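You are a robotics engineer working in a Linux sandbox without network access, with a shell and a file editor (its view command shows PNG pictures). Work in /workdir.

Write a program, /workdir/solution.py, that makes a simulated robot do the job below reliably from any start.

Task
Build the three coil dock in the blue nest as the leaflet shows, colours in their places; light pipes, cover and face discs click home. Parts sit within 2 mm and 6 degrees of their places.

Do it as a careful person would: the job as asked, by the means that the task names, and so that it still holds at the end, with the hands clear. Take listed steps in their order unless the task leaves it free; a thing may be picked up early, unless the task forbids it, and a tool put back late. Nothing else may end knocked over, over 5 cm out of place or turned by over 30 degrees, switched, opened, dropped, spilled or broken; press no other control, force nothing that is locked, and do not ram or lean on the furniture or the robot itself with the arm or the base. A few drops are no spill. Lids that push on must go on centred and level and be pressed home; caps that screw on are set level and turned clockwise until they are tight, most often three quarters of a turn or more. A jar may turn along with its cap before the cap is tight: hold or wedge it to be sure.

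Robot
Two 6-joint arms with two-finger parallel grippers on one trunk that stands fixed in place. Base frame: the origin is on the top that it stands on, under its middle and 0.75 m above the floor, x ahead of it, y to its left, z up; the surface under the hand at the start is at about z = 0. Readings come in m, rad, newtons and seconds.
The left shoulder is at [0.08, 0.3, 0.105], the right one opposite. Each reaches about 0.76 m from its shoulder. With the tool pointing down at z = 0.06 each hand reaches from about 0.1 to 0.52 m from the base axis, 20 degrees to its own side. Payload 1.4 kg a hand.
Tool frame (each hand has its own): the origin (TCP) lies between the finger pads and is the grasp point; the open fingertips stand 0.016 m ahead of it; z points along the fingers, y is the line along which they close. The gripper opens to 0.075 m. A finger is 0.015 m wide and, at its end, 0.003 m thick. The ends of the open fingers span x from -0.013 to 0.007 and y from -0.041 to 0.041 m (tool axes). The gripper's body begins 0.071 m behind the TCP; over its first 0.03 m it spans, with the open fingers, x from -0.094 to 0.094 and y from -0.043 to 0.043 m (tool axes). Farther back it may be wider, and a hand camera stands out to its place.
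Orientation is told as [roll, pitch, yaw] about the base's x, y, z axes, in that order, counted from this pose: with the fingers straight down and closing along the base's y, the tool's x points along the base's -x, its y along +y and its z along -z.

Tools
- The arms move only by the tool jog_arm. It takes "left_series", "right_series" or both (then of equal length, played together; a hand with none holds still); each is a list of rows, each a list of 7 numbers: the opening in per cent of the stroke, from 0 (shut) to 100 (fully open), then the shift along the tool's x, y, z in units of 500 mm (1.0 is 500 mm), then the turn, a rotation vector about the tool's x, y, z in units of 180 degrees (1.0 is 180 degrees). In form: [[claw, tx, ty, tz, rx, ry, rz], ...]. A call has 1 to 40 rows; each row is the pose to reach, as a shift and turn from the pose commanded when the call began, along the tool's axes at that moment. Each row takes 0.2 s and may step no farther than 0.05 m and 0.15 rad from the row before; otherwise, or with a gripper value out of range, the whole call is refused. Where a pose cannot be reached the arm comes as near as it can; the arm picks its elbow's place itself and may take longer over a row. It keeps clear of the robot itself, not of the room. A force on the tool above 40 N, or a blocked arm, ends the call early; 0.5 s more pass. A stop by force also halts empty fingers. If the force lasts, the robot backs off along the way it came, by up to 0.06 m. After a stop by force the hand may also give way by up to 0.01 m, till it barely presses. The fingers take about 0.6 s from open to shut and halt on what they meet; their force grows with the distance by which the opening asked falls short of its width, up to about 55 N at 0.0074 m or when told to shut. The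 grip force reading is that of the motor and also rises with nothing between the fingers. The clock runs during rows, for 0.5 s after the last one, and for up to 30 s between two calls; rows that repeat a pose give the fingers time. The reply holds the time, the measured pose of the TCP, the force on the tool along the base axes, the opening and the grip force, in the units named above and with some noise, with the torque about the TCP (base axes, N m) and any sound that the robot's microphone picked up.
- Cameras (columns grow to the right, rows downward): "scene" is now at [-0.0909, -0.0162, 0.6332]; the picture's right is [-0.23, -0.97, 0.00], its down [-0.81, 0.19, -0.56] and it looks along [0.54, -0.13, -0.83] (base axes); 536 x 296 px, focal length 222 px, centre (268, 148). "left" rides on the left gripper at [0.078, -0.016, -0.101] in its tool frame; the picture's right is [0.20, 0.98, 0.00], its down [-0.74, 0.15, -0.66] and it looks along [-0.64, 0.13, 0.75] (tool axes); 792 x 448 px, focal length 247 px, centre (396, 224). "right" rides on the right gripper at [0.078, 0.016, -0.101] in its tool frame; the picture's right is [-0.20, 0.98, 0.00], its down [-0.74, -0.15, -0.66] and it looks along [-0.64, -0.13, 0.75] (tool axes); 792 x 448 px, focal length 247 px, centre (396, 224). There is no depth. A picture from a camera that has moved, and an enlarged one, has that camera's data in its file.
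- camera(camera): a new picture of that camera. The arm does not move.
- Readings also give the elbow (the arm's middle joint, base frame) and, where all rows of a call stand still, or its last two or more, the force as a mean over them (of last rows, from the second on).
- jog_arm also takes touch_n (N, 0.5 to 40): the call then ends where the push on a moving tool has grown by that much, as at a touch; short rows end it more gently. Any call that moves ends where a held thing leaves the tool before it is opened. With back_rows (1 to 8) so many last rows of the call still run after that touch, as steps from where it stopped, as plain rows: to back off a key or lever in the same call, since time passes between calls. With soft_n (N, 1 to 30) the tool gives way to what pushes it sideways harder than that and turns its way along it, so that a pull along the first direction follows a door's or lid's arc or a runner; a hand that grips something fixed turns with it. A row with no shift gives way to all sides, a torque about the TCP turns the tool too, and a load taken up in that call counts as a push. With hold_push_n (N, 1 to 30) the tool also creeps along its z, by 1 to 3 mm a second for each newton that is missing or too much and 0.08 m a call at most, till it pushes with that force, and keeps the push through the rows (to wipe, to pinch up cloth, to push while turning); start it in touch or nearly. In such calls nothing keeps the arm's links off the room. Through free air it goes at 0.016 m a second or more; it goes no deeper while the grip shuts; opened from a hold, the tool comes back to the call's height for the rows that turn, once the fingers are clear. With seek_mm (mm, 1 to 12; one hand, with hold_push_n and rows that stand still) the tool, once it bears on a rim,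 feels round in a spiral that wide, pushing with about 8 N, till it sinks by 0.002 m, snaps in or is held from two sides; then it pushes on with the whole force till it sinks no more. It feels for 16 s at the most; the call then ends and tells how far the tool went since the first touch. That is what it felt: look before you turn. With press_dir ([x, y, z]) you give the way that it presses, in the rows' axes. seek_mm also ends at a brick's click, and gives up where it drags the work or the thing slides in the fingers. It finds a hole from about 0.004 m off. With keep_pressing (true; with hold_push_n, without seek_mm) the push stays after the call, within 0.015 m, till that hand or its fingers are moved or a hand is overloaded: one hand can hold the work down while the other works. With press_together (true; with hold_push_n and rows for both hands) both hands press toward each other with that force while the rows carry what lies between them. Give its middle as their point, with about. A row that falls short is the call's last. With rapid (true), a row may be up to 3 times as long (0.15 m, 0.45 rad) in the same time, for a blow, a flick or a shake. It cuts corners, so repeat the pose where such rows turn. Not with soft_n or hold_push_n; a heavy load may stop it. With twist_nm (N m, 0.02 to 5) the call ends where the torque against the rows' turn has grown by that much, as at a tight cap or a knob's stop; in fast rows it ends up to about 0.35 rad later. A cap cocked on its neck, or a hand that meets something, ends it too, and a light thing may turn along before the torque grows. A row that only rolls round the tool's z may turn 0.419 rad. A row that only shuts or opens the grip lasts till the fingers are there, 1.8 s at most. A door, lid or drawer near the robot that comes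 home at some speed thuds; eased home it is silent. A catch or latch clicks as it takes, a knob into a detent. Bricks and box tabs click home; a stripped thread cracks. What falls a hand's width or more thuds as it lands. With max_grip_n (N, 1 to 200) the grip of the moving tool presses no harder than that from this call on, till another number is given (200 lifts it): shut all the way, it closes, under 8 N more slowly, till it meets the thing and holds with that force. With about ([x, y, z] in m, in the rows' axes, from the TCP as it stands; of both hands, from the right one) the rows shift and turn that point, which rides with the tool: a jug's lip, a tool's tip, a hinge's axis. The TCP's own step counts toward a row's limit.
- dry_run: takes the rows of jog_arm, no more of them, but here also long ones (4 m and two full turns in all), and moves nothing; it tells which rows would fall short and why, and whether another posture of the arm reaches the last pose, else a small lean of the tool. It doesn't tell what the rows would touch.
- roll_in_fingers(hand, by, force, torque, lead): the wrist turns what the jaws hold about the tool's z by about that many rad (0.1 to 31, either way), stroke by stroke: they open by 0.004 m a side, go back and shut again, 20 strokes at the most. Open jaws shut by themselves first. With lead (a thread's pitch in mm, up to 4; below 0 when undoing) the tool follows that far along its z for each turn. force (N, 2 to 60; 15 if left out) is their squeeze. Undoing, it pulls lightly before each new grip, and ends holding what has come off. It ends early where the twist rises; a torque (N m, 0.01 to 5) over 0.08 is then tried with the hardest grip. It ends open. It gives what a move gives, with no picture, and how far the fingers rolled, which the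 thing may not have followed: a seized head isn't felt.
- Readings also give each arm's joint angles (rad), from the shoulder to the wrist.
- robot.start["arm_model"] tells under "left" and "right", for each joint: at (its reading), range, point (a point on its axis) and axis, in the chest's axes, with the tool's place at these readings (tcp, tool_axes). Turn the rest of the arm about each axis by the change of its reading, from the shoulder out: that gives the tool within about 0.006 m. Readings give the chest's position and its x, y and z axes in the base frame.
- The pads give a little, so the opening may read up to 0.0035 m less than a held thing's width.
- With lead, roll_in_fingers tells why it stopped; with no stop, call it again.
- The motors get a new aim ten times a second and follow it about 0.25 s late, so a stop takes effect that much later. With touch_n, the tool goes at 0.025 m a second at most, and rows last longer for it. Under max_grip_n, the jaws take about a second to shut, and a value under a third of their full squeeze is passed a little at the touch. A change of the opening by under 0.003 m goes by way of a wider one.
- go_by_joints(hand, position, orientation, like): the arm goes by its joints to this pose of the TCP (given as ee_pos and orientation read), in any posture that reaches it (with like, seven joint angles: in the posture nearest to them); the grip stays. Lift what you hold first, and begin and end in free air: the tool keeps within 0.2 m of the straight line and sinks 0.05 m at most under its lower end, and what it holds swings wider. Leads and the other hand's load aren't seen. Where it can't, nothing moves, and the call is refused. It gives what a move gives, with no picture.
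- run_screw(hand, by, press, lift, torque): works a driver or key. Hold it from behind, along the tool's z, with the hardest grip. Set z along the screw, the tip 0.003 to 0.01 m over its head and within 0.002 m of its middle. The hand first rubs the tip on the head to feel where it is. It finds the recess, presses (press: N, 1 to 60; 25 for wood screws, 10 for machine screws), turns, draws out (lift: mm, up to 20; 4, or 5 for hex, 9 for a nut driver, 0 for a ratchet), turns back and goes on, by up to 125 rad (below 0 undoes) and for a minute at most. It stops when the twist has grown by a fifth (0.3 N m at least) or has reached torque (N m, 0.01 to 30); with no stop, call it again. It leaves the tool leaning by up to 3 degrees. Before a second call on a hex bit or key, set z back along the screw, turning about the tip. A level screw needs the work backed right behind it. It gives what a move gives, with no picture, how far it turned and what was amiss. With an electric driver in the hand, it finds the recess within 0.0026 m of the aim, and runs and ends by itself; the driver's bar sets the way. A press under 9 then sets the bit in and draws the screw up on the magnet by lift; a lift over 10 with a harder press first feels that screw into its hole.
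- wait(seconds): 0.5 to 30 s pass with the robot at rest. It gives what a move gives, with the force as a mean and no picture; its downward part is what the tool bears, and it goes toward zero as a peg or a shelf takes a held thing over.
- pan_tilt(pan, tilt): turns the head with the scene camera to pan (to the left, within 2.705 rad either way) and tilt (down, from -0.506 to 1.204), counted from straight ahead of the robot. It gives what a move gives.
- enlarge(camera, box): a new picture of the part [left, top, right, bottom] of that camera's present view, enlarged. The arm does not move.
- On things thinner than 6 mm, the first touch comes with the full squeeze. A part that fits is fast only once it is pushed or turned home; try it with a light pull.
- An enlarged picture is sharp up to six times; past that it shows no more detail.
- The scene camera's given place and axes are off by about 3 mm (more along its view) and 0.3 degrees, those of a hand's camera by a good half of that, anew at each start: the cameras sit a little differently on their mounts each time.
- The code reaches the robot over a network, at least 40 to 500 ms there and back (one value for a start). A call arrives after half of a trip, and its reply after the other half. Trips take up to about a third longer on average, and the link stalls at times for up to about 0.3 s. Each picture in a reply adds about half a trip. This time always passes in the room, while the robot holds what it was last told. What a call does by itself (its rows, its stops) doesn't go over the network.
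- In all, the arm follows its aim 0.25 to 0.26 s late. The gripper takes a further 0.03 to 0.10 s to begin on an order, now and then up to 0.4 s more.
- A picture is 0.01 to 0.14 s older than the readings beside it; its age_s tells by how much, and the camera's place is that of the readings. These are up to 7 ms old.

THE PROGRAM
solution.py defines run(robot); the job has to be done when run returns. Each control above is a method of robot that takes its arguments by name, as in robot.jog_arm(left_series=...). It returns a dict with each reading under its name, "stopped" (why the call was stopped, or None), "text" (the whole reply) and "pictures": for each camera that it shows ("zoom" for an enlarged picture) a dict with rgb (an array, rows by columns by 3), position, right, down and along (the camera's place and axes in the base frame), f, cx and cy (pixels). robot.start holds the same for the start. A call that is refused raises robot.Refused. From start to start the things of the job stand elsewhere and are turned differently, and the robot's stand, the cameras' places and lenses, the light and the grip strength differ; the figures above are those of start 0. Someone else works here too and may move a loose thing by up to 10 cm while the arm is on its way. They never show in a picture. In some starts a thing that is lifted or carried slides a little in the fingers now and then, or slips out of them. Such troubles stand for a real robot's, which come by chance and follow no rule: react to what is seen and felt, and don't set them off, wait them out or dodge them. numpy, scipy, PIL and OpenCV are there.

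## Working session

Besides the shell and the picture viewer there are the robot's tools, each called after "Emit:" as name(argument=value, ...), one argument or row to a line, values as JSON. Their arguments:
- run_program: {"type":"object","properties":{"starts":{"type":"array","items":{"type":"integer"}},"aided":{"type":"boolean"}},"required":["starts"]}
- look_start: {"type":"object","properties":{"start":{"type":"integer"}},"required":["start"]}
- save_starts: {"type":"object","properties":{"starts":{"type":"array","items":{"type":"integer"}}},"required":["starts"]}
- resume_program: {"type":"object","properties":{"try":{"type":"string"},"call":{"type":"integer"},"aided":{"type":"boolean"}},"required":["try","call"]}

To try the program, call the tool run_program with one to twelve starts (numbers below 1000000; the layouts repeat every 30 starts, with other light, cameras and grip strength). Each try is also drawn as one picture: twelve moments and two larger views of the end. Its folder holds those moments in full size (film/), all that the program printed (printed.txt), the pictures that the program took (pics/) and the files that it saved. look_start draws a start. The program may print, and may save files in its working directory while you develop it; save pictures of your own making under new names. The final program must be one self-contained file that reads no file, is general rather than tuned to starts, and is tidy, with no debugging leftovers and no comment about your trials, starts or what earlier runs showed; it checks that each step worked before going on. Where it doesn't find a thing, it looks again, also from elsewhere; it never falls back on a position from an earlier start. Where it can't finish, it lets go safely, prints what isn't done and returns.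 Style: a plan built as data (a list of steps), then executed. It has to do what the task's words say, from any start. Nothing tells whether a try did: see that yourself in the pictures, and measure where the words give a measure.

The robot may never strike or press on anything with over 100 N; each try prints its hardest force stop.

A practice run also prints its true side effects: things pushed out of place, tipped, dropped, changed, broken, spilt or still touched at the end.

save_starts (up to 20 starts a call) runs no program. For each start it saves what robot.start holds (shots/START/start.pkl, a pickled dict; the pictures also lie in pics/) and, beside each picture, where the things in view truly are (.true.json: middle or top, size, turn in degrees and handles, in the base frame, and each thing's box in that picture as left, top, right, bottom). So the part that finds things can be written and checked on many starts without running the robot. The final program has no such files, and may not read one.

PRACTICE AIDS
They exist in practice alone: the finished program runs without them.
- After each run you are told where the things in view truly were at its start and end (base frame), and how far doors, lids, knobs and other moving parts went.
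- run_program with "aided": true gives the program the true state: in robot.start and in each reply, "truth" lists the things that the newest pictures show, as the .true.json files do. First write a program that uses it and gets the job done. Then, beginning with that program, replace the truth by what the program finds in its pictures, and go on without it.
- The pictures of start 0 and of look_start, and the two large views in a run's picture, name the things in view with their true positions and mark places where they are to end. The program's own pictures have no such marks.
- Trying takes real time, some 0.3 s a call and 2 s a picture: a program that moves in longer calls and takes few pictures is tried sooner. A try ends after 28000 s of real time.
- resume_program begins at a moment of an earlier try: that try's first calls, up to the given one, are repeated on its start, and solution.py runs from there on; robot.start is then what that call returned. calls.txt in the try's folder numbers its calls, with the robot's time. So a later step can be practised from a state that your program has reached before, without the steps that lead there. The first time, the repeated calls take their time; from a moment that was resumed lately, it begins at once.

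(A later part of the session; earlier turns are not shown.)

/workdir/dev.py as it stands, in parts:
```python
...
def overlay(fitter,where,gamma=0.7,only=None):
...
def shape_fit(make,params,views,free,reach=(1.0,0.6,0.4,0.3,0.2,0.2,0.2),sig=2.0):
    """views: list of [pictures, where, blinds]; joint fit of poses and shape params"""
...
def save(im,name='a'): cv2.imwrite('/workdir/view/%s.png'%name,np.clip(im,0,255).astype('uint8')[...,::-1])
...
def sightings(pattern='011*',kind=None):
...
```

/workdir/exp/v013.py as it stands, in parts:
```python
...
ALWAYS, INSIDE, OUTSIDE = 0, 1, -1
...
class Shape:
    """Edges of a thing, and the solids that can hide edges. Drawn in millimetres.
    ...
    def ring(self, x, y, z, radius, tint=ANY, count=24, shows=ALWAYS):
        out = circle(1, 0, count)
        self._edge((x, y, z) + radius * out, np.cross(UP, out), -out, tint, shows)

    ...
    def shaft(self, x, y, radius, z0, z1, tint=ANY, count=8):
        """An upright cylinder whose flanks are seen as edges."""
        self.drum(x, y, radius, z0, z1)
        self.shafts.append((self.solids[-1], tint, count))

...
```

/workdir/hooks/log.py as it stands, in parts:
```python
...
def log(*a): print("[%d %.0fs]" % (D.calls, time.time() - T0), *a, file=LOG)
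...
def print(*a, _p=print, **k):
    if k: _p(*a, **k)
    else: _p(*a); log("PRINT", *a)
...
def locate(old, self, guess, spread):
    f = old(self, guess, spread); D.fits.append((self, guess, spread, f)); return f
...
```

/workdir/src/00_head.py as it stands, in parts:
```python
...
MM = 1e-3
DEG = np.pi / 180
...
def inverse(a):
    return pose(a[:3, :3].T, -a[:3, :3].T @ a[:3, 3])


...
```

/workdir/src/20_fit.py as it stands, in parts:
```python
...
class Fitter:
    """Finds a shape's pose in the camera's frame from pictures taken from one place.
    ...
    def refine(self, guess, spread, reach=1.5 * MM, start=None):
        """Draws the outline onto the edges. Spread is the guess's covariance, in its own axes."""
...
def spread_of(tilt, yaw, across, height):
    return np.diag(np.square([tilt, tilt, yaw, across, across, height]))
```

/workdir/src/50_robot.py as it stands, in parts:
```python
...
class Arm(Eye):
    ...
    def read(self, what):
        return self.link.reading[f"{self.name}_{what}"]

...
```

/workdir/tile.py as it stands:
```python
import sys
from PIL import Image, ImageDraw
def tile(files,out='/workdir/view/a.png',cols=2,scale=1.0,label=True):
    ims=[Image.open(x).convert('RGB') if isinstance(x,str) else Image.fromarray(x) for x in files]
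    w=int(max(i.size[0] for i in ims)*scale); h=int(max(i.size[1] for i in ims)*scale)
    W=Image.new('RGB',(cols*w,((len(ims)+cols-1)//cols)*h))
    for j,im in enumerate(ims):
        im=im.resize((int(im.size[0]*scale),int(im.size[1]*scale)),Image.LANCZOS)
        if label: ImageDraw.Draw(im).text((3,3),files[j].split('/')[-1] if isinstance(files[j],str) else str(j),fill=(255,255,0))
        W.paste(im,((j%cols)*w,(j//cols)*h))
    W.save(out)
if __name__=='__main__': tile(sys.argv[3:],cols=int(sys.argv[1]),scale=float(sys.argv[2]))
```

```bash
cd /workdir && sed -n '/^\[503 /,/^\[592 /p' runs/020_start91/log.txt | grep -v "stops so far.*None\|  try " | sed -E 's/^\[([0-9]+) [0-9]+s\] */\1 /; s/ cpu.*//' | cut -c1-170
```

```text
503 see#301 right red coil  OK 0.92 n=120 r(0.2 0.8 -0.0) t(-0.0 0.1 0.7)
503 CHECK red coil r(0.1 0.5 -0.0) t(0.1 0.2 0.4)
503 TAKE cover [0.577, 0.54, 0.0] tilt 0 to [0.44, 0.2, 0.0] left cost 4.5 pitch 34 yaw -4 -> -90
505 move right n=65  at [ 293.1 -257.6  534.8] err [-0.8 -1.  -0.4] dq [-10   0  -4   8  -8  -2] F [ 1. -0. -0.] w 36.7
507 move left n=55  at [569.5 539.6  72.7] err [-0.7 -1.2  1.2] dq [ 3  0 -7 11  6  1] F [2. 0. 1.] w 74.8
508 see#302 left cover  FAIL 0.42 0.50 n=289 r(-0.0 -0.6 -0.7) t(1.4 26.9 -1.6)
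509 see#303 left cover  FAIL 0.40 0.49 n=289 r(-0.1 -0.7 -0.7) t(1.4 26.7 -1.3)
509 PRINT Trouble: the cover is not where it was seen.
510 move left n=10  at [569.8 539.9 103.8] err [0.3 0.3 1.1] dq [  0 -10  16 -13   1   2] F [-2. -1. -1.] w 74.8
511 move left n=29  at [493.3 486.  114. ] err [ 1.  -2.6 -0.7] dq [ 6  2 -1  2  1  1] F [2. 0. 0.] w 74.8
516 SCAN 3 left 5
516 see#304 left nest  FAIL 0.00 n=0 r(0.0 0.0 0.0) t(0.0 0.0 0.0)
517 move left n=37  at [292.4 255.3 535.3] err [-1.5 -1.3  0.1] dq [ -5  -4   3  -1 -15   2] F [ 0.  1. -0.] w 74.8
527 SCAN 4 scene 8
527 see#305 scene nest  OK 0.93 n=1655 r(-0.2 -0.2 -0.1) t(3.3 -2.8 0.3)
537 SCAN 5 scene 8
537 see#306 scene nest  OK 0.93 n=1638 r(0.1 -0.0 -0.0) t(0.6 2.3 1.1)
538 move left n=39  at [511.9 467.  114.8] err [0.6 0.2 0. ] dq [ 3  3 -4  2  9 -3] F [-2. -2. -1.] w 74.8
543 SCAN 6 left 5
543 see#307 left nest  FAIL 0.00 n=0 r(0.0 0.0 0.0) t(0.0 0.0 0.0)
543 see#308 left cover  OK 0.82 n=288 r(0.8 0.1 8.2) t(8.8 -6.3 -0.9)
543 SURVEYED missing []
543 things [('leaflet', 0.53, 0.13), ('nest', 0.3, 0.12), ('grey fa', 0.47, 0.26), ('black f', 0.54, -0.16), ('pink fa', 0.4, -0.4), ('cover', 0.53, 0.5)]
543 TAKE cover [0.531, 0.501, -0.001] tilt 1 to [0.304, 0.123, 0.013] left cost 2.9 pitch 22 yaw -4 -> -91
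544 move left n=19  at [526.2 500.2  72. ] err [0.4 0.2 0.7] dq [  2   7 -17  12   8   2] F [-3. -1. -1.] w 74.8
545 see#309 left cover  OK 0.87 n=242 r(-0.0 0.1 0.0) t(-0.3 -0.3 0.3)
547 move left n=6  at [525.3 499.8  51.4] err [-0.4 -0.2 -3. ] dq [ 2  3  6 -4  6  0] F [2. 2. 0.] w 67.8
548 see#310 left cover  OK 0.82 n=252 r(-0.0 0.0 0.1) t(0.3 -0.5 0.9)
549 move left n=7  at [525.  499.7  31.9] err [-0.9 -0.4 -0.8] dq [ 2 -6 13 -8  6 -2] F [1. 0. 0.] w 67.8
550 see#311 left cover  OK 0.79 n=261 r(-0.1 0.1 -0.0) t(-0.2 -0.6 -0.3)
551 grip left 0.0 -> 58.0 N 33.6
552 move left n=12  at [522.9 500.2  70.7] err [-2.   0.1 -0.8] dq [ 0 -9 18 -8  6  0] F [-2. -1. -1.] w 58.0
553 see#312 left cover HELD OK 0.79 0.79 n=250 r(0.1 -0.1 -0.0) t(0.4 0.1 1.7)
555 !! jog_arm None ['heard: pop']
555 move left n=73  at [240.6 130.1  92.5] err [-3.6 -1.1  1.4] dq [ 9 -6 -1 10 -6 -6] F [ 1. -1.  1.] w 57.9
556 see#313 left nest  OK 0.73 n=324 r(-0.1 -0.0 0.0) t(-0.1 -0.1 -0.1)
557 move left n=13  at [305.7 124.5  92.8] err [ 1.5 -5.3  1.9] dq [  0   2  -6  -9 -23  -5] F [-1.  0.  4.] w 58.0
558 see#314 left nest  FAIL 0.45 n=603 r(-0.1 0.0 0.1) t(-0.7 0.1 -0.2)
559 see#315 left nest  FAIL 0.44 n=603 r(-0.0 0.1 0.1) t(-0.6 0.1 -0.4)
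559 PRINT Trouble: the dock is not seen clearly.
560 grip left 0.0 -> 57.9 N 33.4
561 move left n=10  at [306.3 126.  124.6] err [0.6 1.4 2.2] dq [ 0 -2 -8  9  8 -3] F [-0. -0. -2.] w 57.9
561 SETDOWN
562 move left n=22  at [199.2 124.2  52.4] err [-0.7 -2.7  0.8] dq [10  0 -2 -4 -1  1] F [-1.  0.  2.] w 57.9
563 see#316 left cover HELD OK 0.38 0.78 n=242 r(0.2 -12.0 0.1) t(5.3 0.0 1.9)
564 move left n=11 push 4 at [200.5 116.   33.6] err [ 0.5 -4.4  1.9] dq [  4   9 -16   3  -6   5] F [ 1. -2.  5.] w 57.9
565 grip left 66.0 -> 65.4 N 0.0
566 move left n=11  at [202.8 115.8  67.3] err [ 2.1 -2.1  1.9] dq [  3   4 -11   1   7   2] F [-1. -0. -0.] w 65.4
566 TAKE cover [0.2, 0.11, 0.002] tilt 0 to [0.304, 0.123, 0.013] left cost 1.4 pitch -8 yaw -90 -> -91
567 move left n=14  at [200.7 110.9  74.7] err [ 0.  -1.4 -0. ] dq [ 3  0 -1 -3  1 -1] F [0. 1. 0.] w 74.8
568 see#317 left cover  OK 0.82 0.82 n=243 r(0.6 -0.1 -0.6) t(0.4 -1.3 0.7)
570 move left n=6  at [200.1 112.   59.2] err [0.8 0.1 1. ] dq [ 1  1 -5  5  5  0] F [ 1. -1. -0.] w 67.5
571 see#318 left cover  OK 0.81 n=222 r(0.1 -0.1 -0.1) t(0.5 -0.0 0.1)
572 move left n=8  at [199.8 110.9  36.4] err [ 0.5 -0.7  0.1] dq [ 3  3 -4  0  5  2] F [-0.  0.  1.] w 67.5
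573 see#319 left cover  OK 0.78 n=186 r(0.0 -0.0 0.0) t(0.3 -0.1 -0.1)
574 grip left 0.0 -> 57.9 N 34.1
575 move left n=12  at [200.6 110.7  75.8] err [ 0.5 -0.2  0.7] dq [ 3 -2 -1  0  6  0] F [ 1. -0. -2.] w 57.9
576 see#320 left cover HELD OK 0.75 0.75 n=172 r(-0.1 -0.1 0.1) t(0.5 0.1 -0.3)
577 move left n=9  at [244.3 124.6  93.8] err [ 0.2 -1.4  0.4] dq [ 4 -3  0 -5  4 10] F [-1.  1. -1.] w 57.9
578 see#321 left nest  OK 0.85 n=632 r(0.0 0.0 0.1) t(-0.6 0.5 0.4)
579 move left n=13  at [304.2 126.5  92.4] err [ 0.   2.  -0.7] dq [-1 -5 11 -7  8  5] F [ 0.  0. -1.] w 57.9
580 see#322 left nest  OK 0.76 n=669 r(0.0 -0.0 0.1) t(-0.2 0.0 0.3)
580 see#323 left cover HELD OK 0.80 0.80 n=172 r(-0.0 0.1 -0.1) t(0.0 0.0 -0.1)
581 move left n=5  at [304.  126.2  82.6] err [-0.1  1.7 -0.5] dq [ 0 -2  7 -2  7 -1] F [-0.  1.  2.] w 57.9
582 see#324 left nest  OK 0.75 n=678 r(-0.0 0.0 -0.1) t(0.5 -0.4 -0.4)
582 see#325 left cover HELD OK 0.80 0.81 n=172 r(0.0 0.1 -0.0) t(0.0 0.0 -0.0)
583 !! jog_arm None ['heard: pop']
583 move left n=9  at [303.6 129.8  72.6] err [-0.4  5.3 12. ] dq [  8 -18 -15  40  39  15] F [-1. -4. 29.] w 57.9
584 see#326 left nest  OK 0.77 n=626 r(-0.4 0.3 0.2) t(-2.0 -1.5 -1.8)
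584 see#327 left cover HELD OK 0.72 0.81 n=172 r(0.3 -0.2 -0.0) t(-0.2 0.2 0.2)
585 !! jog_arm None ['heard: snap']
585 move left n=6  at [304.7 129.5  70.8] err [ 0.7  5.1 10.2] dq [  3 -14 -14  35  33   4] F [-2. -9. 36.] w 57.9
586 see#328 left nest  OK 0.75 n=623 r(-0.1 0.0 0.1) t(-0.3 -0.5 -1.1)
586 see#329 left cover HELD OK 0.71 0.79 n=170 r(0.2 -0.1 -0.1) t(-0.1 0.1 0.2)
587 !! jog_arm stopped in row 5 (left hand): the force on the tool passed its limit at 43 N (the readings are from after the stop); the commanded pose is now the measured
587 PRINT Trouble: the left arm was stopped: stopped in row 5 (left hand): the force on the tool passed its limit at 43 N (the readings are from after the stop); the comm
588 !! jog_arm None ['stops so far: 1, the hardest at 43 N']
588 grip left 0.0 -> 58.0 N 34.1
589 !! jog_arm None ['stops so far: 1, the hardest at 43 N']
589 move left n=10  at [306.9 130.4 100.4] err [ 0.8  0.9 -5.3] dq [-7 14  5 -6 -6 -5] F [-1.  1. -1.] w 58.0
589 SETDOWN
590 !! go_by_joints None ['stops so far: 1, the hardest at 43 N']
591 !! jog_arm None ['stops so far: 1, the hardest at 43 N']
591 move left n=18  at [198.9 120.2  48. ] err [-1.  -1.3 -5.9] dq [  0  14   9 -18 -10  -2] F [-0.  0. -1.] w 58.0
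592 see#330 left cover HELD OK 0.61 0.71 n=172 r(-0.1 -0.0 -0.0) t(0.2 -0.1 -0.1)
```

```bash
cd /workdir && cat ov.py; python ov.py 3 0.62 020_91:302,304,308,309,312,313,314,316,317,321,324,326
```

```text
import sys
from tile import tile
# ov.py cols scale run:n ...
F=[]
for a in sys.argv[3:]:
    r,ns=a.split(':'); r=r.replace('_','_start')
    F+=['/workdir/runs/%s/ov/%03d.jpg'%(r,int(n)) for n in ns.split(',')]
tile(F,cols=int(sys.argv[1]),scale=float(sys.argv[2]))
```

View /workdir/view/a.png

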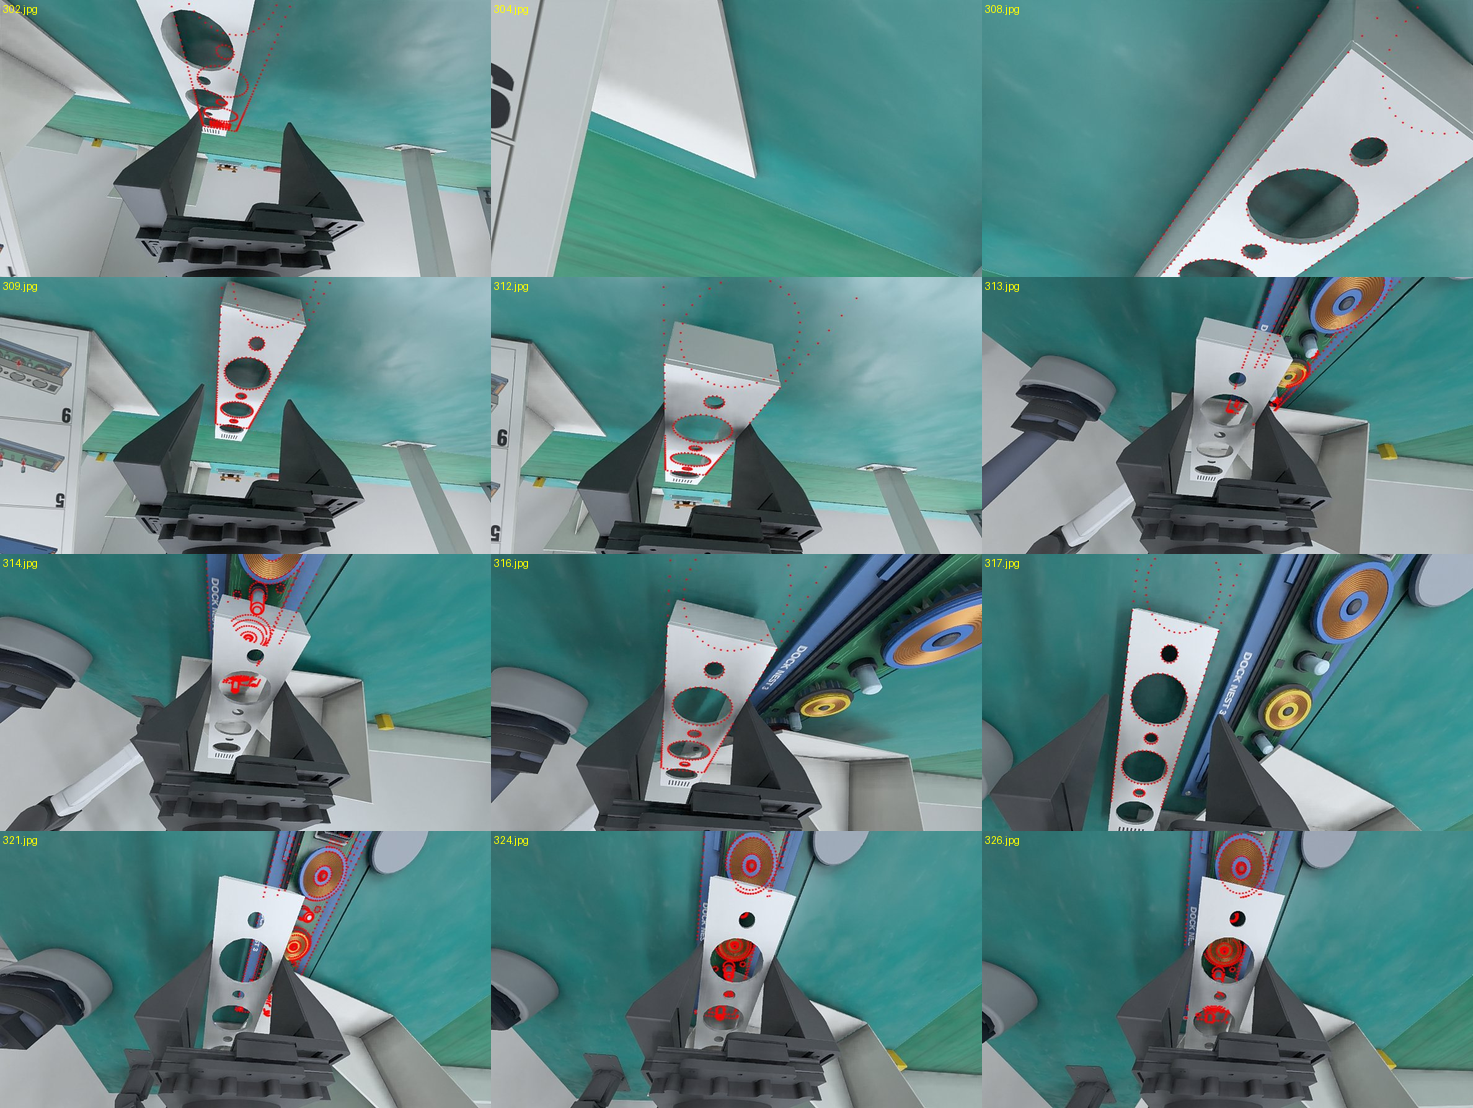

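```bash
cd /workdir && cat > seg.sh <<'E'
#!/bin/bash
# seg.sh run_start from to
awk -v a=$2 -v b=$3 '{n=substr($1,2)+0} n>=a&&n<=b' /workdir/runs/${1/_/_start}/log.txt | grep -v "stops so far.*None\|None \['stops so far\|  try " | sed -E 's/^\[([0-9]+) [0-9]+s\] */\1 /; s/ cpu.*//; s/ dq \[[^]]*\]//; s/  +/ /g' | cut -c1-${4:-150}
E
chmod +x seg.sh; ./seg.sh 020_94 88 111; echo; ./seg.sh 020_102 249 273
```

```text
88 move left n=5 at [ 429.7 -136.1 28.5] err [ 0.2 1.4 -1.1] F [-1. 1. -0.] w 36.0
89 see#56 left fan OK 0.87 n=106 r(-0.5 0.1 0.0) t(-0.5 -0.6 -1.3)
90 move left n=2 at [ 429.4 -137.4 30.8] err [-0. 0.3 1.4] F [ 1. -1. -1.] w 36.0
91 grip left 0.0 -> 25.0 N 18.2
92 move left n=9 at [ 429.1 -138.4 58.4] err [-0.1 0.2 -0.7] F [ 0. 0. -0.] w 25.0
93 see#57 left fan HELD OK 0.93 n=71 r(-0.1 -0.1 -0.5) t(-0.1 0.1 1.7)
96 move left n=80 at [300.3 344.2 67.7] err [ 0.1 1.5 -0.8] F [-1. -0. 0.] w 25.0
97 see#58 left nest OK 0.78 n=259 r(-0.1 -0.3 0.1) t(2.6 -1.1 1.1)
97 see#59 left fan HELD OK 0.91 n=71 r(-0.4 0.6 -0.0) t(-0.1 0.1 1.1)
98 move left n=5 at [300.7 341.2 58. ] err [-0.1 -0.6 -0.1] F [0. 0. 1.] w 25.0
99 see#60 left nest OK 0.77 n=248 r(0.0 -0.0 -0.1) t(0.3 -0.2 -0.2)
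99 see#61 left fan HELD OK 0.87 n=70 r(-0.4 0.3 0.1) t(0.0 0.1 1.6)
100 move left n=8 at [299.7 340.3 51.5] err [-1. -1.5 2.3] F [1. 2. 4.] w 25.0
101 move left n=3 push 3 at [300.5 341.2 51. ] err [-0.1 -0.6 1.8] F [0. 2. 4.] w 25.0
102 see#62 left nest OK 0.77 n=250 r(-0.0 0.2 -0.0) t(-0.3 -0.5 -0.5)
102 see#63 left fan HELD OK 0.91 n=56 r(-0.4 -0.0 0.2) t(0.1 0.1 1.4)
102 INSERT fan False clicks 0/0 r(-0.6 -0.6 0.2) t(1.1 0.1 2.3)
103 move left n=4 at [301.9 343.4 58.4] err [1.3 1.6 1. ] F [ 0. 1. -1.] w 25.0
104 see#64 left nest OK 0.77 n=255 r(-0.2 -0.0 -0.0) t(0.5 0.2 0.9)
104 see#65 left fan HELD OK 0.91 n=70 r(-0.3 0.0 0.0) t(0.1 0.0 1.1)
105 move left n=3 at [301.4 342.4 56.5] err [0.7 0.4 0.3] F [ 0. 1. -1.] w 25.0
106 see#66 left nest OK 0.77 n=255 r(-0.1 -0.0 0.1) t(-0.1 0.2 0.1)
106 see#67 left fan HELD OK 0.87 n=69 r(-0.4 -0.2 0.1) t(0.1 0.1 1.5)
107 move left n=2 at [301. 342.6 56.2] err [0.4 0.5 0.2] F [1. 1. 1.] w 25.0
108 see#68 left nest OK 0.77 n=257 r(-0.1 -0.0 -0.0) t(0.0 0.1 0.3)
108 see#69 left fan HELD OK 0.87 n=69 r(-0.3 -0.1 0.0) t(0.1 0.1 1.2)
109 move left n=7 at [299.7 340.7 50.2] err [-0.8 -1.5 1.9] F [0. 5. 8.] w 25.0
110 move left n=3 push 3 at [299. 340.9 50.1] err [-1.6 -1.3 1.8] F [0. 2. 6.] w 25.0
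111 see#70 left nest OK 0.74 n=252 r(-0.1 0.1 -0.1) t(0.3 -1.1 -1.0)
111 see#71 left fan HELD OK 0.92 n=55 r(-0.1 -0.2 0.0) t(0.1 0.0 0.9)
111 INSERT fan False clicks 0/0 r(-0.2 -0.6 0.5) t(1.4 -0.9 2.6)

249 see#142 right heat sink OK 0.87 n=156 r(-0.1 0.1 0.0) t(-0.9 -0.1 0.4)
250 grip right 0.0 -> 32.1 N 17.2
251 move right n=10 at [ 284. -267.5 49.4] err [-0.1 0.1 -0.3] F [ 0. -0. -1.] w 32.1
252 see#143 right heat sink HELD OK 0.87 n=140 r(-0.2 0.3 0.2) t(0.7 -0.1 0.6)
254 move right n=49 at [296.9 150.5 72.3] err [-3.4 -1.3 -3. ] F [2. 2. 0.] w 32.1
255 see#144 right nest OK 0.87 n=429 r(0.6 1.0 0.0) t(-4.4 1.5 4.0)
255 see#145 right heat sink HELD OK 0.93 n=140 r(0.0 0.1 0.1) t(-0.2 0.1 0.7)
256 move right n=4 at [300.9 151. 67.6] err [ 0.9 -0.4 2.3] F [ 0. 1. -0.] w 32.1
257 see#146 right nest OK 0.88 n=404 r(0.1 0.0 0.1) t(-0.0 -0.2 -0.8)
257 see#147 right heat sink HELD OK 0.93 n=140 r(-0.0 0.1 0.0) t(-0.2 0.1 0.6)
258 move right n=3 at [299.4 150.8 61.3] err [-0.5 -0.5 -2.8] F [1. 2. 0.] w 32.1
259 see#148 right nest OK 0.89 n=391 r(0.1 0.1 -0.0) t(-0.2 0.4 -0.0)
259 see#149 right heat sink HELD OK 0.93 n=140 r(-0.1 0.0 0.0) t(-0.1 0.0 0.4)
260 move right n=3 at [299.9 151. 65.5] err [ 0. -0.2 1.5] F [-2. -2. -1.] w 32.1
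261 see#150 right nest OK 0.88 n=395 r(-0.0 0.0 0.0) t(0.1 -0.1 -0.1)
261 see#151 right heat sink HELD OK 0.93 n=140 r(-0.0 0.0 0.0) t(-0.1 0.0 0.4)
262 move right n=8 at [300.2 151.2 55.3] err [ 0.4 0.1 -0.7] F [ 1. 1. -1.] w 32.1
263 see#152 right nest OK 0.88 n=376 r(0.1 0.1 -0.0) t(-0.2 0.5 0.1)
263 see#153 right heat sink HELD OK 0.94 n=140 r(-0.0 -0.0 0.0) t(-0.1 0.0 0.4)
264 move right n=7 push 3 at [298.7 151.7 43.4] err [-1.1 0.7 0.8] F [-1. -2. 7.] w 32.1
265 see#154 right nest OK 0.88 n=391 r(0.0 -0.1 0.1) t(-0.2 -1.2 -1.8)
265 see#155 right heat sink HELD OK 0.93 n=119 r(0.0 -0.0 0.0) t(-0.1 0.0 0.4)
265 INSERT heat sink False clicks 3/3 r(-0.1 0.5 0.0) t(-0.6 0.1 2.2)
266 move right n=9 at [299.7 151.9 64.6] err [-0.2 0.9 -0.3] F [-1. -2. 0.] w 32.1
267 see#156 right nest OK 0.88 n=390 r(0.2 0.1 -0.0) t(-0.6 0.8 1.1)
267 see#157 right heat sink HELD OK 0.93 n=140 r(-0.1 -0.0 0.1) t(-0.1 0.0 0.2)
268 move right n=2 at [301.1 150.4 62.8] err [ 1.2 -0.7 -1. ] F [-0. -0. -0.] w 32.1
269 see#158 right nest OK 0.88 n=391 r(0.1 0.0 -0.1) t(0.2 1.1 0.8)
269 see#159 right heat sink HELD OK 0.93 n=140 r(-0.0 0.0 0.0) t(-0.1 0.0 0.2)
270 move right n=6 at [299.4 151. 54. ] err [-0.5 -0. -1.8] F [1. 1. 1.] w 32.1
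271 see#160 right nest OK 0.88 n=377 r(0.0 -0.0 -0.0) t(-0.1 -0.4 -0.1)
271 see#161 right heat sink HELD OK 0.94 n=140 r(-0.0 -0.0 0.1) t(-0.1 0.0 0.2)
272 move right n=7 push 3 at [298.9 151.4 43.5] err [-0.9 0.4 1. ] F [ 0. -1. 7.] w 32.1
273 see#162 right nest OK 0.88 n=388 r(-0.0 -0.1 0.1) t(-0.1 -0.8 -1.6)
273 see#163 right heat sink HELD OK 0.93 n=118 r(0.0 0.0 0.0) t(-0.1 0.0 0.3)
273 INSERT heat sink False clicks 3/3 r(-0.2 0.3 0.0) t(-0.4 -0.1 2.2)
```

```bash
cd /workdir && ./seg.sh 020_101 535 600; echo; ./seg.sh 020_101 618 645
```

```text
535 see#320 left cover OK 0.92 n=248 r(0.2 0.1 0.1) t(-0.4 -0.1 1.7)
535 CHECK cover r(0.2 0.1 0.1) t(0.0 -0.0 1.0)
535 TAKE black face disc [0.519, -0.527, -0.0] tilt 0 to [0.296, 0.004, 0.041] right cost 2.4 pitch 15 yaw -30 -> 90
537 move left n=61 at [293.3 256.9 535.3] err [-0.6 0.3 0.1] F [ 0. -0. 0.] w 65.7
539 move right n=63 at [ 513. -523.9 48.2] err [-1.4 0.8 -2. ] F [ 4. -1. 1.] w 75.0
540 see#321 right black face disc OK 0.76 0.77 n=56 r(-0.1 -0.8 0.1) t(-0.2 1.6 1.3)
541 move right n=5 at [ 514.4 -521.8 31. ] err [ 0.6 2.4 -2.4] F [ 3. -1. 0.] w 62.0
542 see#322 right black face disc OK 0.71 n=56 r(-0.1 -0.6 -0.0) t(-0.4 0.2 0.3)
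543 move right n=4 at [ 512.9 -522.3 23. ] err [-0.6 1.8 -0.7] F [ 2. -2. 1.] w 62.0
544 see#323 right black face disc OK 0.72 n=56 r(-0.2 -0.8 -0.0) t(-1.0 0.3 0.4)
545 move right n=2 at [ 513.1 -523.6 23.7] err [-0. 0.2 -0.1] F [ 4. -2. -0.] w 62.0
546 grip right 0.0 -> 0.2 N 9.5
547 grip right 62.0 -> 62.1 N 0.1
547 PRINT Trouble: the fingers did not close on the black face disc.
548 move right n=10 at [ 513.6 -526.9 57.1] err [-0.3 -0.8 1.4] F [-3. 2. -1.] w 62.1
548 TAKE black face disc [0.517, -0.526, 0.0] tilt 1 to [0.296, 0.004, 0.041] right cost 2.2 pitch -0 yaw 90 -> 90
549 move right n=36 at [ 517.3 -528.9 51.9] err [0.4 0. 2.1] F [-3. 2. 0.] w 75.0
550 see#324 right black face disc OK 0.73 0.73 n=56 r(0.7 0.1 0.3) t(13.0 9.5 -2.3)
551 move right n=9 at [ 531.1 -521.2 33.3] err [2.4 1.2 0.9] F [-2. 0. -0.] w 61.9
552 see#325 right black face disc OK 0.89 n=56 r(-1.4 0.6 0.3) t(1.3 4.0 -1.5)
553 move right n=5 at [ 528.7 -519.3 20.8] err [-0.7 1.3 -1.7] F [ 3. -1. 1.] w 61.9
554 see#326 right black face disc OK 0.91 n=56 r(-0.7 0.3 0.1) t(0.3 1.1 0.1)
555 move right n=2 at [ 528.5 -519. 20.7] err [-1. 1.1 -1.9] F [ 2. 0. -0.] w 61.9
556 move right n=2 at [ 530.5 -520.7 22.4] err [ 1. -0.6 -0.2] F [ 3. -1. 1.] w 61.9
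557 grip right 0.0 -> 0.1 N 31.1
558 grip right 62.0 -> 61.6 N 0.1
558 PRINT Trouble: the fingers did not close on the black face disc.
559 move right n=5 at [ 527.6 -523.5 38.5] err [-1. -0. -0.3] F [ 2. -0. 1.] w 61.6
559 TAKE black face disc [0.53, -0.518, -0.0] tilt 1 to [0.296, 0.003, 0.041] right cost 2.7 pitch 15 yaw 0 -> 90
560 move right n=30 at [ 524.4 -514. 52.6] err [-0.3 3. 2.6] F [ 2. -1. 0.] w 74.7
561 see#327 right black face disc OK 0.64 0.76 n=56 r(0.2 -1.6 0.1) t(28.5 1.2 -1.4)
561 TAKE black face disc [0.557, -0.517, -0.001] tilt 2 to [0.296, 0.003, 0.041] right cost 2.9 pitch 22 yaw -30 -> 90
562 move right n=23 at [ 551.3 -512.2 46.3] err [-0.2 1.6 -2.4] F [ 3. -1. 1.] w 74.7
563 see#328 right black face disc OK 0.78 0.80 n=56 r(-0.6 -0.8 0.0) t(-0.1 0.4 0.9)
564 move right n=5 at [ 551.5 -513.5 30.9] err [-0.1 0.1 -0.9] F [ 3. -1. 1.] w 62.7
565 see#329 right black face disc OK 0.74 n=56 r(-0.5 -0.4 -0.0) t(-0.4 -0.4 0.1)
566 move right n=4 at [ 552.1 -512.7 22.4] err [0.3 1.2 0.3] F [-1. 0. -0.] w 62.7
567 see#330 right black face disc OK 0.82 n=56 r(-0.2 1.1 0.0) t(1.7 -0.9 -1.2)
568 move right n=2 at [ 555.5 -515.8 27.6] err [ 2.9 -1.8 5.8] F [-1. 1. 0.] w 62.7
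569 move right n=3 at [ 551.6 -513.7 21.8] err [-1. 0.3 -0.1] F [ 4. -1. 0.] w 62.7
570 grip right 0.0 -> 50.7 N 16.9
571 move right n=9 at [ 551.9 -513.7 49.2] err [-0.3 0.4 0.4] F [-0. 0. -1.] w 50.7
572 see#331 right black face disc HELD OK 0.93 n=47 r(-0.6 1.7 -0.1) t(1.6 -1.6 1.0)
575 move right n=80 at [297.5 -3.5 85.4] err [0.7 0.4 2.6] F [ 1. 1. -0.] w 50.7
576 see#332 right nest OK 0.85 n=257 r(0.2 0.2 -0.2) t(-0.3 0.6 1.8)
576 see#333 right black face disc HELD OK 0.93 n=30 r(-0.3 0.3 -0.0) t(0.4 -0.3 -0.3)
577 move right n=5 at [297.5 -5. 72.7] err [ 0.8 -0.9 -0.3] F [-2. -0. 0.] w 50.7
578 see#334 right nest OK 0.83 n=167 r(0.1 -0.1 0.0) t(-0.3 -0.7 0.1)
578 see#335 right black face disc HELD OK 0.93 n=30 r(-0.1 0.1 -0.0) t(0.2 -0.2 -0.2)
579 move right n=2 at [297.1 -2.9 75.8] err [0.4 1.3 3.8] F [-0. -2. -1.] w 50.7
580 see#336 right nest OK 0.85 n=179 r(0.2 -0.0 0.1) t(-0.5 -0.1 0.2)
580 see#337 right black face disc HELD OK 0.93 n=30 r(-0.1 0.1 -0.0) t(0.2 -0.1 -0.1)
581 move right n=3 at [297.5 -5.1 72.4] err [ 0.8 -0.9 0.4] F [ 0. -1. 0.] w 50.7
582 see#338 right nest OK 0.83 n=165 r(0.0 -0.1 -0.1) t(0.3 0.1 -0.2)
582 see#339 right black face disc HELD OK 0.93 n=30 r(-0.1 0.1 -0.0) t(0.1 -0.1 -0.1)
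583 move right n=2 at [297.7 -3.5 74.5] err [1. 0.8 2.5] F [-1. -2. -1.] w 50.7
584 see#340 right nest OK 0.85 n=173 r(0.1 0.0 0.1) t(-0.6 -0.1 0.2)
584 see#341 right black face disc HELD OK 0.93 n=30 r(-0.0 0.1 -0.0) t(0.1 -0.1 -0.1)
585 move right n=2 at [297.1 -3. 73.4] err [0.5 1.3 1.4] F [-1. 0. 1.] w 50.7
586 see#342 right nest OK 0.85 n=168 r(0.1 -0.0 0.0) t(0.1 -0.1 -0.1)
586 see#343 right black face disc HELD OK 0.93 n=30 r(-0.1 0.0 -0.0) t(0.1 -0.1 -0.1)
587 move right n=2 at [297.3 -4.3 73.6] err [ 0.6 -0. 1.5] F [ 1. 2. -1.] w 50.7
588 move right n=8 at [296.9 -3.1 64.8] err [0.3 1.2 0.8] F [-0. -0. 1.] w 50.7
589 move right n=2 push 3 at [296.5 -3.4 63.3] err [-0. 0.8 0.3] F [0. 1. 6.] w 50.7
590 move right n=2 push 5 at [296.7 -3.6 63.2] err [0.1 0.7 0.1] F [-2. -1. 5.] w 50.7
591 move right n=2 push 7 at [296.4 -3.9 63. ] err [-0.2 0.3 -0.1] F [-1. -0. 10.] w 50.7
592 move right n=2 push 9 at [296.7 -4.6 62.8] err [ 0.1 -0.3 -0.3] F [ 0. 0. 10.] w 50.7
593 see#344 right nest OK 0.81 n=170 r(-0.1 -0.3 -0.2) t(2.0 -0.2 -0.4)
593 see#345 right black face disc HELD OK 0.95 n=24 r(0.1 -0.3 -0.0) t(0.3 -0.2 -0.2)
593 INSERT black face disc True clicks 4/5 r(-0.3 -0.1 -0.0) t(1.3 -0.8 0.5)
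594 grip right 60.0 -> 60.4 N 0.0
595 move right n=7 at [296. -2.4 86.8] err [ 0.6 -0. 0.8] F [ 0. -0. -1.] w 60.4
596 see#346 right nest OK 0.72 n=254 r(0.2 0.4 0.1) t(-1.4 0.4 1.5)
597 see#347 right black face disc OK 0.95 n=32 r(-0.7 -1.1 0.0) t(1.1 -0.3 0.9)
597 CHECK black face disc r(-0.5 -0.9 -0.0) t(0.6 -0.1 1.2)
597 PRESS black face disc -72 0
598 move right n=22 at [297.6 4.8 86.7] err [-1.5 2.8 3.6] F [0. 0. 1.] w 0.0
599 see#348 right nest OK 0.78 n=433 r(0.3 0.2 0.5) t(-1.1 0.3 1.9)
600 move right n=6 at [299.8 3.4 73.8] err [0.8 1.3 1.7] F [1. 0. 1.] w 0.0

618 see#357 right nest OK 0.86 n=289 r(0.0 0.1 -0.0) t(-0.1 -0.1 0.4)
618 see#358 right grey face disc HELD OK 0.91 n=46 r(-0.2 0.1 -0.0) t(0.0 0.0 -0.1)
619 move right n=2 at [295.6 -74.2 73.1] err [-0. -0.1 0.6] F [1. 1. 1.] w 50.7
620 see#359 right nest OK 0.85 n=271 r(0.1 0.1 -0.0) t(-0.3 0.1 0.2)
620 see#360 right grey face disc HELD OK 0.90 n=46 r(-0.1 0.1 -0.0) t(0.0 0.1 -0.1)
621 move right n=7 at [295.2 -75.4 65.9] err [-0.3 -1.4 1.4] F [-1. 1. 3.] w 50.7
622 move right n=3 push 3 at [295.3 -75.1 64.2] err [-0.3 -1. 0.7] F [-0. -1. 8.] w 50.7
623 move right n=2 push 5 at [295.4 -75. 64.3] err [-0.1 -0.9 0.8] F [-0. -0. 8.] w 50.7
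624 move right n=2 push 7 at [295.2 -75. 64.1] err [-0.4 -1. 0.6] F [ 1. 2. 13.] w 50.7
625 move right n=2 push 9 at [294.7 -75.1 63. ] err [-0.8 -1. -0.5] F [-0. 1. 15.] w 50.7
626 see#361 right nest OK 0.87 n=323 r(-0.3 -0.1 -0.1) t(0.8 -0.9 -1.7)
626 see#362 right grey face disc HELD OK 0.56 0.92 n=45 r(-6.5 2.3 -0.0) t(-0.9 -1.9 0.5)
626 INSERT grey face disc False clicks 5/6 r(-6.6 2.2 0.1) t(-1.1 -2.2 1.3)
627 move right n=4 at [295.7 -76.4 72.1] err [-0.1 -1.7 -0.7] F [ 1. 2. -0.] w 50.7
628 see#363 right nest OK 0.87 n=250 r(0.4 0.2 0.1) t(-0.6 0.8 1.7)
628 see#364 right grey face disc HELD OK 0.93 n=45 r(-0.4 0.3 -0.1) t(0.0 0.1 -0.1)
629 move right n=2 at [295.7 -74.6 70.8] err [-0.1 0.2 -0.9] F [-0. -1. -0.] w 50.7
630 see#365 right nest OK 0.88 n=230 r(0.2 0.1 -0.0) t(-0.0 -0.1 0.0)
630 see#366 right grey face disc HELD OK 0.92 n=45 r(-0.2 0.2 -0.0) t(-0.0 0.0 0.0)
631 move right n=6 at [295.8 -74.5 63.8] err [0.2 0.2 0.1] F [-2. -1. 0.] w 50.7
632 move right n=2 push 3 at [295.7 -74.8 62.9] err [ 0.1 -0.1 0.2] F [-1. -0. 4.] w 50.7
633 move right n=2 push 5 at [295.1 -74.3 62.4] err [-0.5 0.5 -0.2] F [ 0. -1. 6.] w 50.6
634 move right n=2 push 7 at [295.1 -74.1 62.1] err [-0.5 0.6 -0.5] F [-1. -0. 8.] w 50.6
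635 move right n=2 push 9 at [295.3 -74.8 61.4] err [-0.4 -0.1 -1.3] F [ 0. -0. 14.] w 50.6
636 see#367 right nest OK 0.85 n=256 r(-0.0 -0.1 0.0) t(0.7 -0.8 -1.3)
636 see#368 right grey face disc HELD OK 0.94 n=24 r(0.1 0.1 -0.1) t(0.0 0.0 -0.1)
636 INSERT grey face disc True clicks 5/6 r(0.3 0.4 -0.0) t(0.3 0.5 -0.2)
637 grip right 60.0 -> 59.7 N 0.1
638 move right n=7 at [298.4 -73.5 86.3] err [ 0.6 -0.4 0.9] F [1. 1. 0.] w 59.7
639 see#369 right nest OK 0.80 n=330 r(-0.0 0.2 0.0) t(-1.1 -0.3 1.2)
640 see#370 right grey face disc OK 0.89 n=56 r(-0.1 -0.2 0.0) t(0.0 0.7 0.9)
640 CHECK grey face disc r(-0.0 -0.2 -0.0) t(0.0 0.5 0.9)
640 PRESS grey face disc 2 0
641 move right n=20 at [294.2 -71.6 83.7] err [-0. 0.4 0.8] F [-1. 0. 1.] w 0.1
642 see#371 right nest OK 0.87 n=915 r(0.1 0.1 -0.1) t(0.5 0.6 0.0)
643 move right n=6 at [295.1 -72.1 72.6] err [ 0.9 -0.2 0.7] F [-1. -0. 0.] w 0.1
644 !! jog_arm None ['heard: snap']
644 move right n=5 push 3 at [293.9 -72. 67.6] err [-0.3 -0.1 -0.3] F [2. 2. 8.] w 0.1
645 move right n=8 at [294.7 -71.4 93. ] err [0.9 0.6 0.3] F [-1. -0. -2.] w 0.1
645 TAKE pink face disc [0.443, -0.325, -0.0] tilt 0 to [0.296, -0.144, 0.04] right cost 1.1 pitch -0 yaw -90 -> 90
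```

```bash
cd /workdir && python ov.py 3 0.62 020_101:321,322,323,324,325,326,327,328,330
```

```text
(no output)
```

View /workdir/view/a.png

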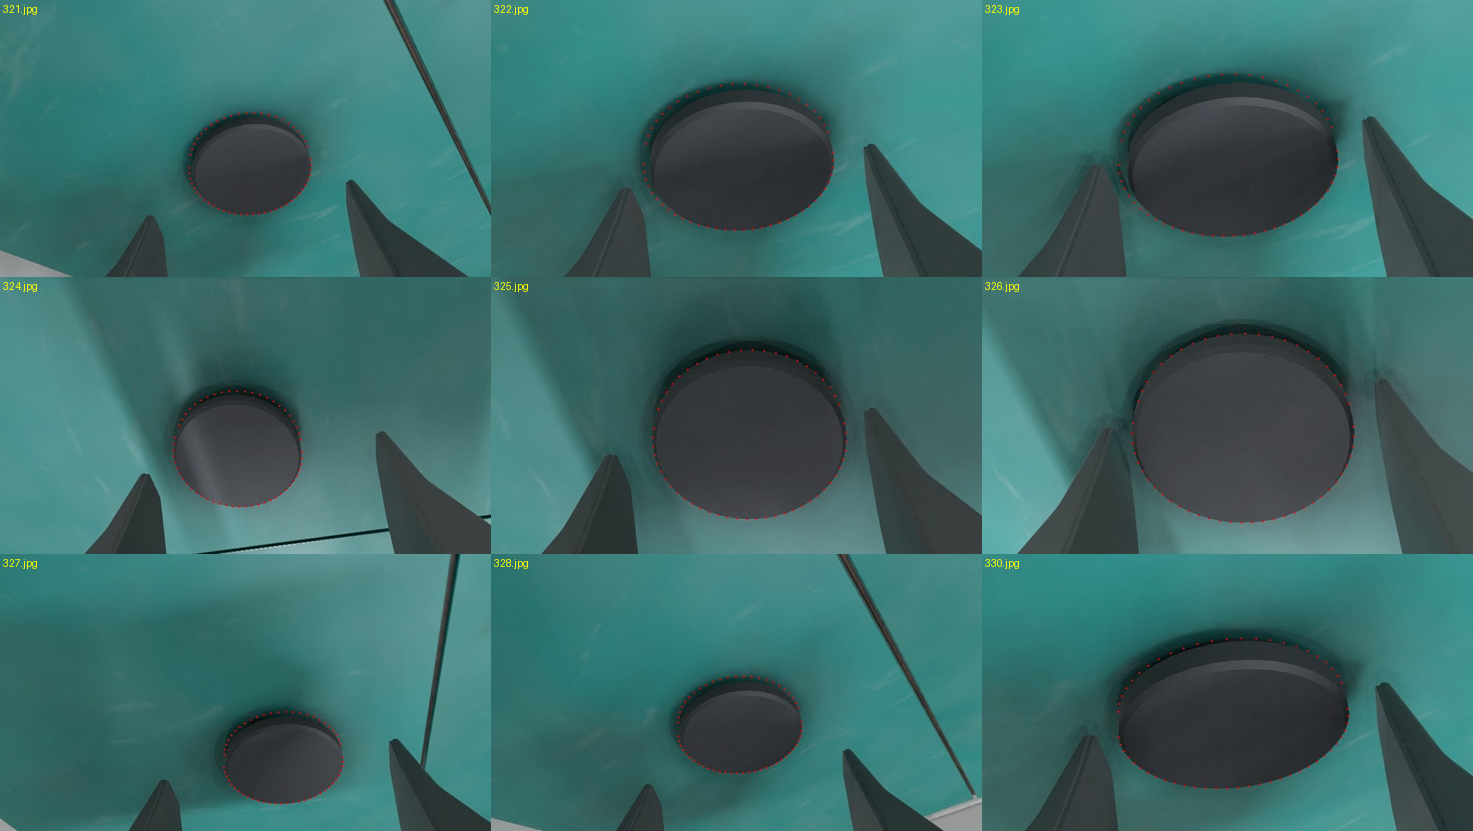

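```bash
cd /workdir && sed -n 80,100p dev.py; cat > /tmp/f1.py <<'E'
exec(open('/workdir/dev.py').read())
S=[d for d in sightings('020*','face disc') if d['eye']!='scene' and d['support']>.6]
rows=[]
for d in S:
    eye=inverse(d['pose'])[:3,3]; el=np.degrees(np.arcsin(eye[2]/np.linalg.norm(eye))); p=d['pictures'][0]
    rows.append((el,d['name'],d['kind'][:5],d['held'],p.f/np.linalg.norm(eye)/1e3,d))
rows.sort(key=lambda r:r[0])
ims=[]
for el,n,k,h,ppm,d in rows:
    if ppm>5 and (k!='black' or h) and len(ims)<9 and (not ims or el>last+1.5): 
        last=el; print(round(el),n,k,h,round(ppm,1)); ims.append((255*(d['pictures'][0].rgb/255.)**.7).astype('uint8'))
save(np.vstack([np.hstack([cv2.resize(i,(528,299)) for i in ims[k:k+3]]) for k in (0,3,6)]))
E
python /tmp/f1.py
```

```text
            else: s.solids=[Hull(h,[]) for h in b[0]]+[Drum(x[:2],*x[2:]) for x in b[1]] if len(b)==3 else [Hull(x[0],[Drum(*h) for h in x[1]]) if len(x)==2 else Drum(*x) for x in b[0]]
            B.append((s,b[-1]))
        d['blinds']=B; yield d
27 020_102:343 grey  False 9.7
30 020_102:342 grey  False 8.4
34 020_102:358 grey  False 7.4
36 020_101:331 black True 6.5
37 020_102:361 pink  False 9.1
39 020_97:331 pink  False 7.7
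42 020_102:374 pink  False 7.3
50 020_96:317 black True 5.7
52 020_101:370 grey  False 5.2
```

View /workdir/view/a.png

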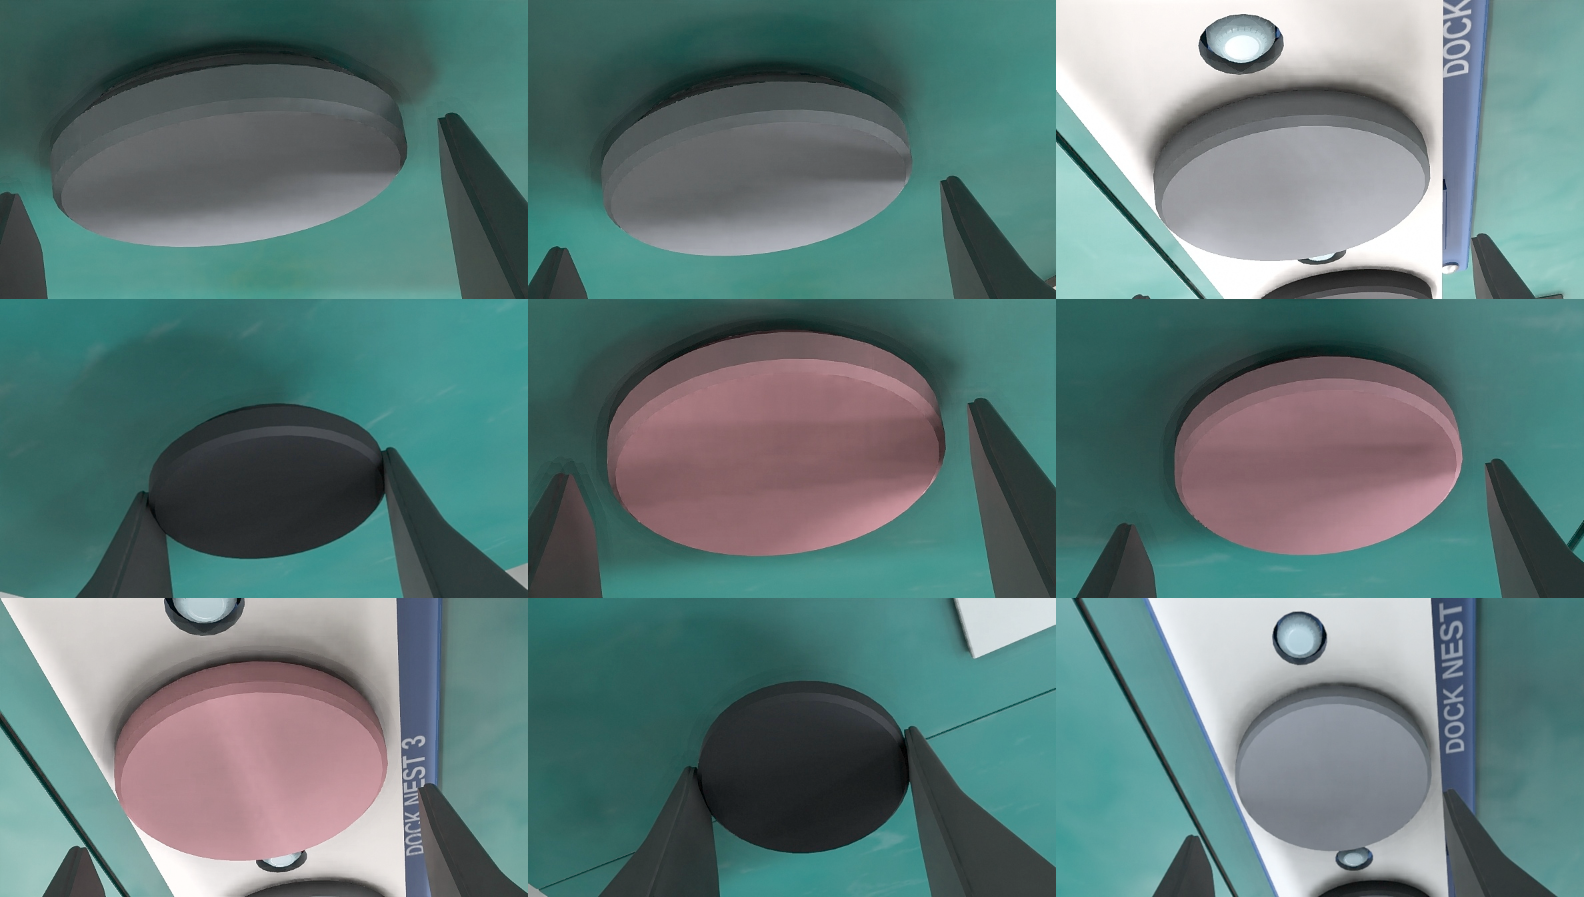

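```bash
cd /workdir && cat > /tmp/f2.py <<'E'
exec(open('/workdir/dev.py').read())
S=[d for d in sightings('020*','face disc') if d['eye']!='scene' and d['support']>.6]
def make(r1=24.8,z1=9.8,z2=5,R=26):
    s=Shape(); s.ring(0,0,11,r1,count=56); s.ring(0,0,z1,R,count=56,shows=OUTSIDE); s.ring(0,0,z2,R,count=56,shows=OUTSIDE); s.shaft(0,0,R,z2,z1,count=3); return s
V=[]
for d in S:
    eye=inverse(d['pose'])[:3,3]; el=np.degrees(np.arcsin(eye[2]/np.linalg.norm(eye))); p=d['pictures'][0]
    if p.f/np.linalg.norm(eye)>5e3 and el<56 and (d['held'] or d['kind'][0]!='b'):
        f=Fitter(d['pictures'],make(),d['blinds']).locate(d['pose'],spread_of(1*DEG,.001,1*MM,1.5*MM)); V.append([d['pictures'],f.pose,d['blinds']])
print(len(V))
p=shape_fit(make,dict(r1=24.8,z1=9.8,z2=5,R=26),V,['r1','z1','z2'])
ims=[overlay(Fitter(v[0],make(**p),v[2]),v[1])[0] for v in V[::len(V)//6]][:6]
print([round(Fitter(v[0],make(**p),v[2]).refine(v[1],spread_of(.01,.001,.001,.001),.3*MM).support,2) for v in V])
save(np.vstack([np.hstack([cv2.resize(i,(528,299)) for i in ims[k:k+3]]) for k in (0,3)]))
E
python /tmp/f2.py; grep -o '"name": "grey face disc"[^}]*' shots/0/pics/000_scene.true.json
```

```text
35
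r1=24.84(0.02) z1=9.74(0.03) z2=5.21(0.03)
[np.float64(0.84), np.float64(0.85), np.float64(0.85), np.float64(0.85), np.float64(0.85), np.float64(0.85), np.float64(0.84), np.float64(0.87), np.float64(0.86), np.float64(0.89), np.float64(0.84), np.float64(0.83), np.float64(0.78), np.float64(0.9), np.float64(0.9), np.float64(0.91), np.float64(0.9), np.float64(0.91), np.float64(0.9), np.float64(0.94), np.float64(0.91), np.float64(0.86), np.float64(0.86), np.float64(0.93), np.float64(0.89), np.float64(0.79), np.float64(0.83), np.float64(0.88), np.float64(0.9), np.float64(0.87), np.float64(0.87), np.float64(0.92), np.float64(0.85), np.float64(0.82), np.float64(0.93)]
"name": "grey face disc", "centre": [0.142, -0.109, 0.005], "size": [0.052, 0.052, 0.011], "yaw": -3.0, "tilt": 0, "foot_top_z": [0.0, 0.011], "box": [274, 188, 291, 206]
```

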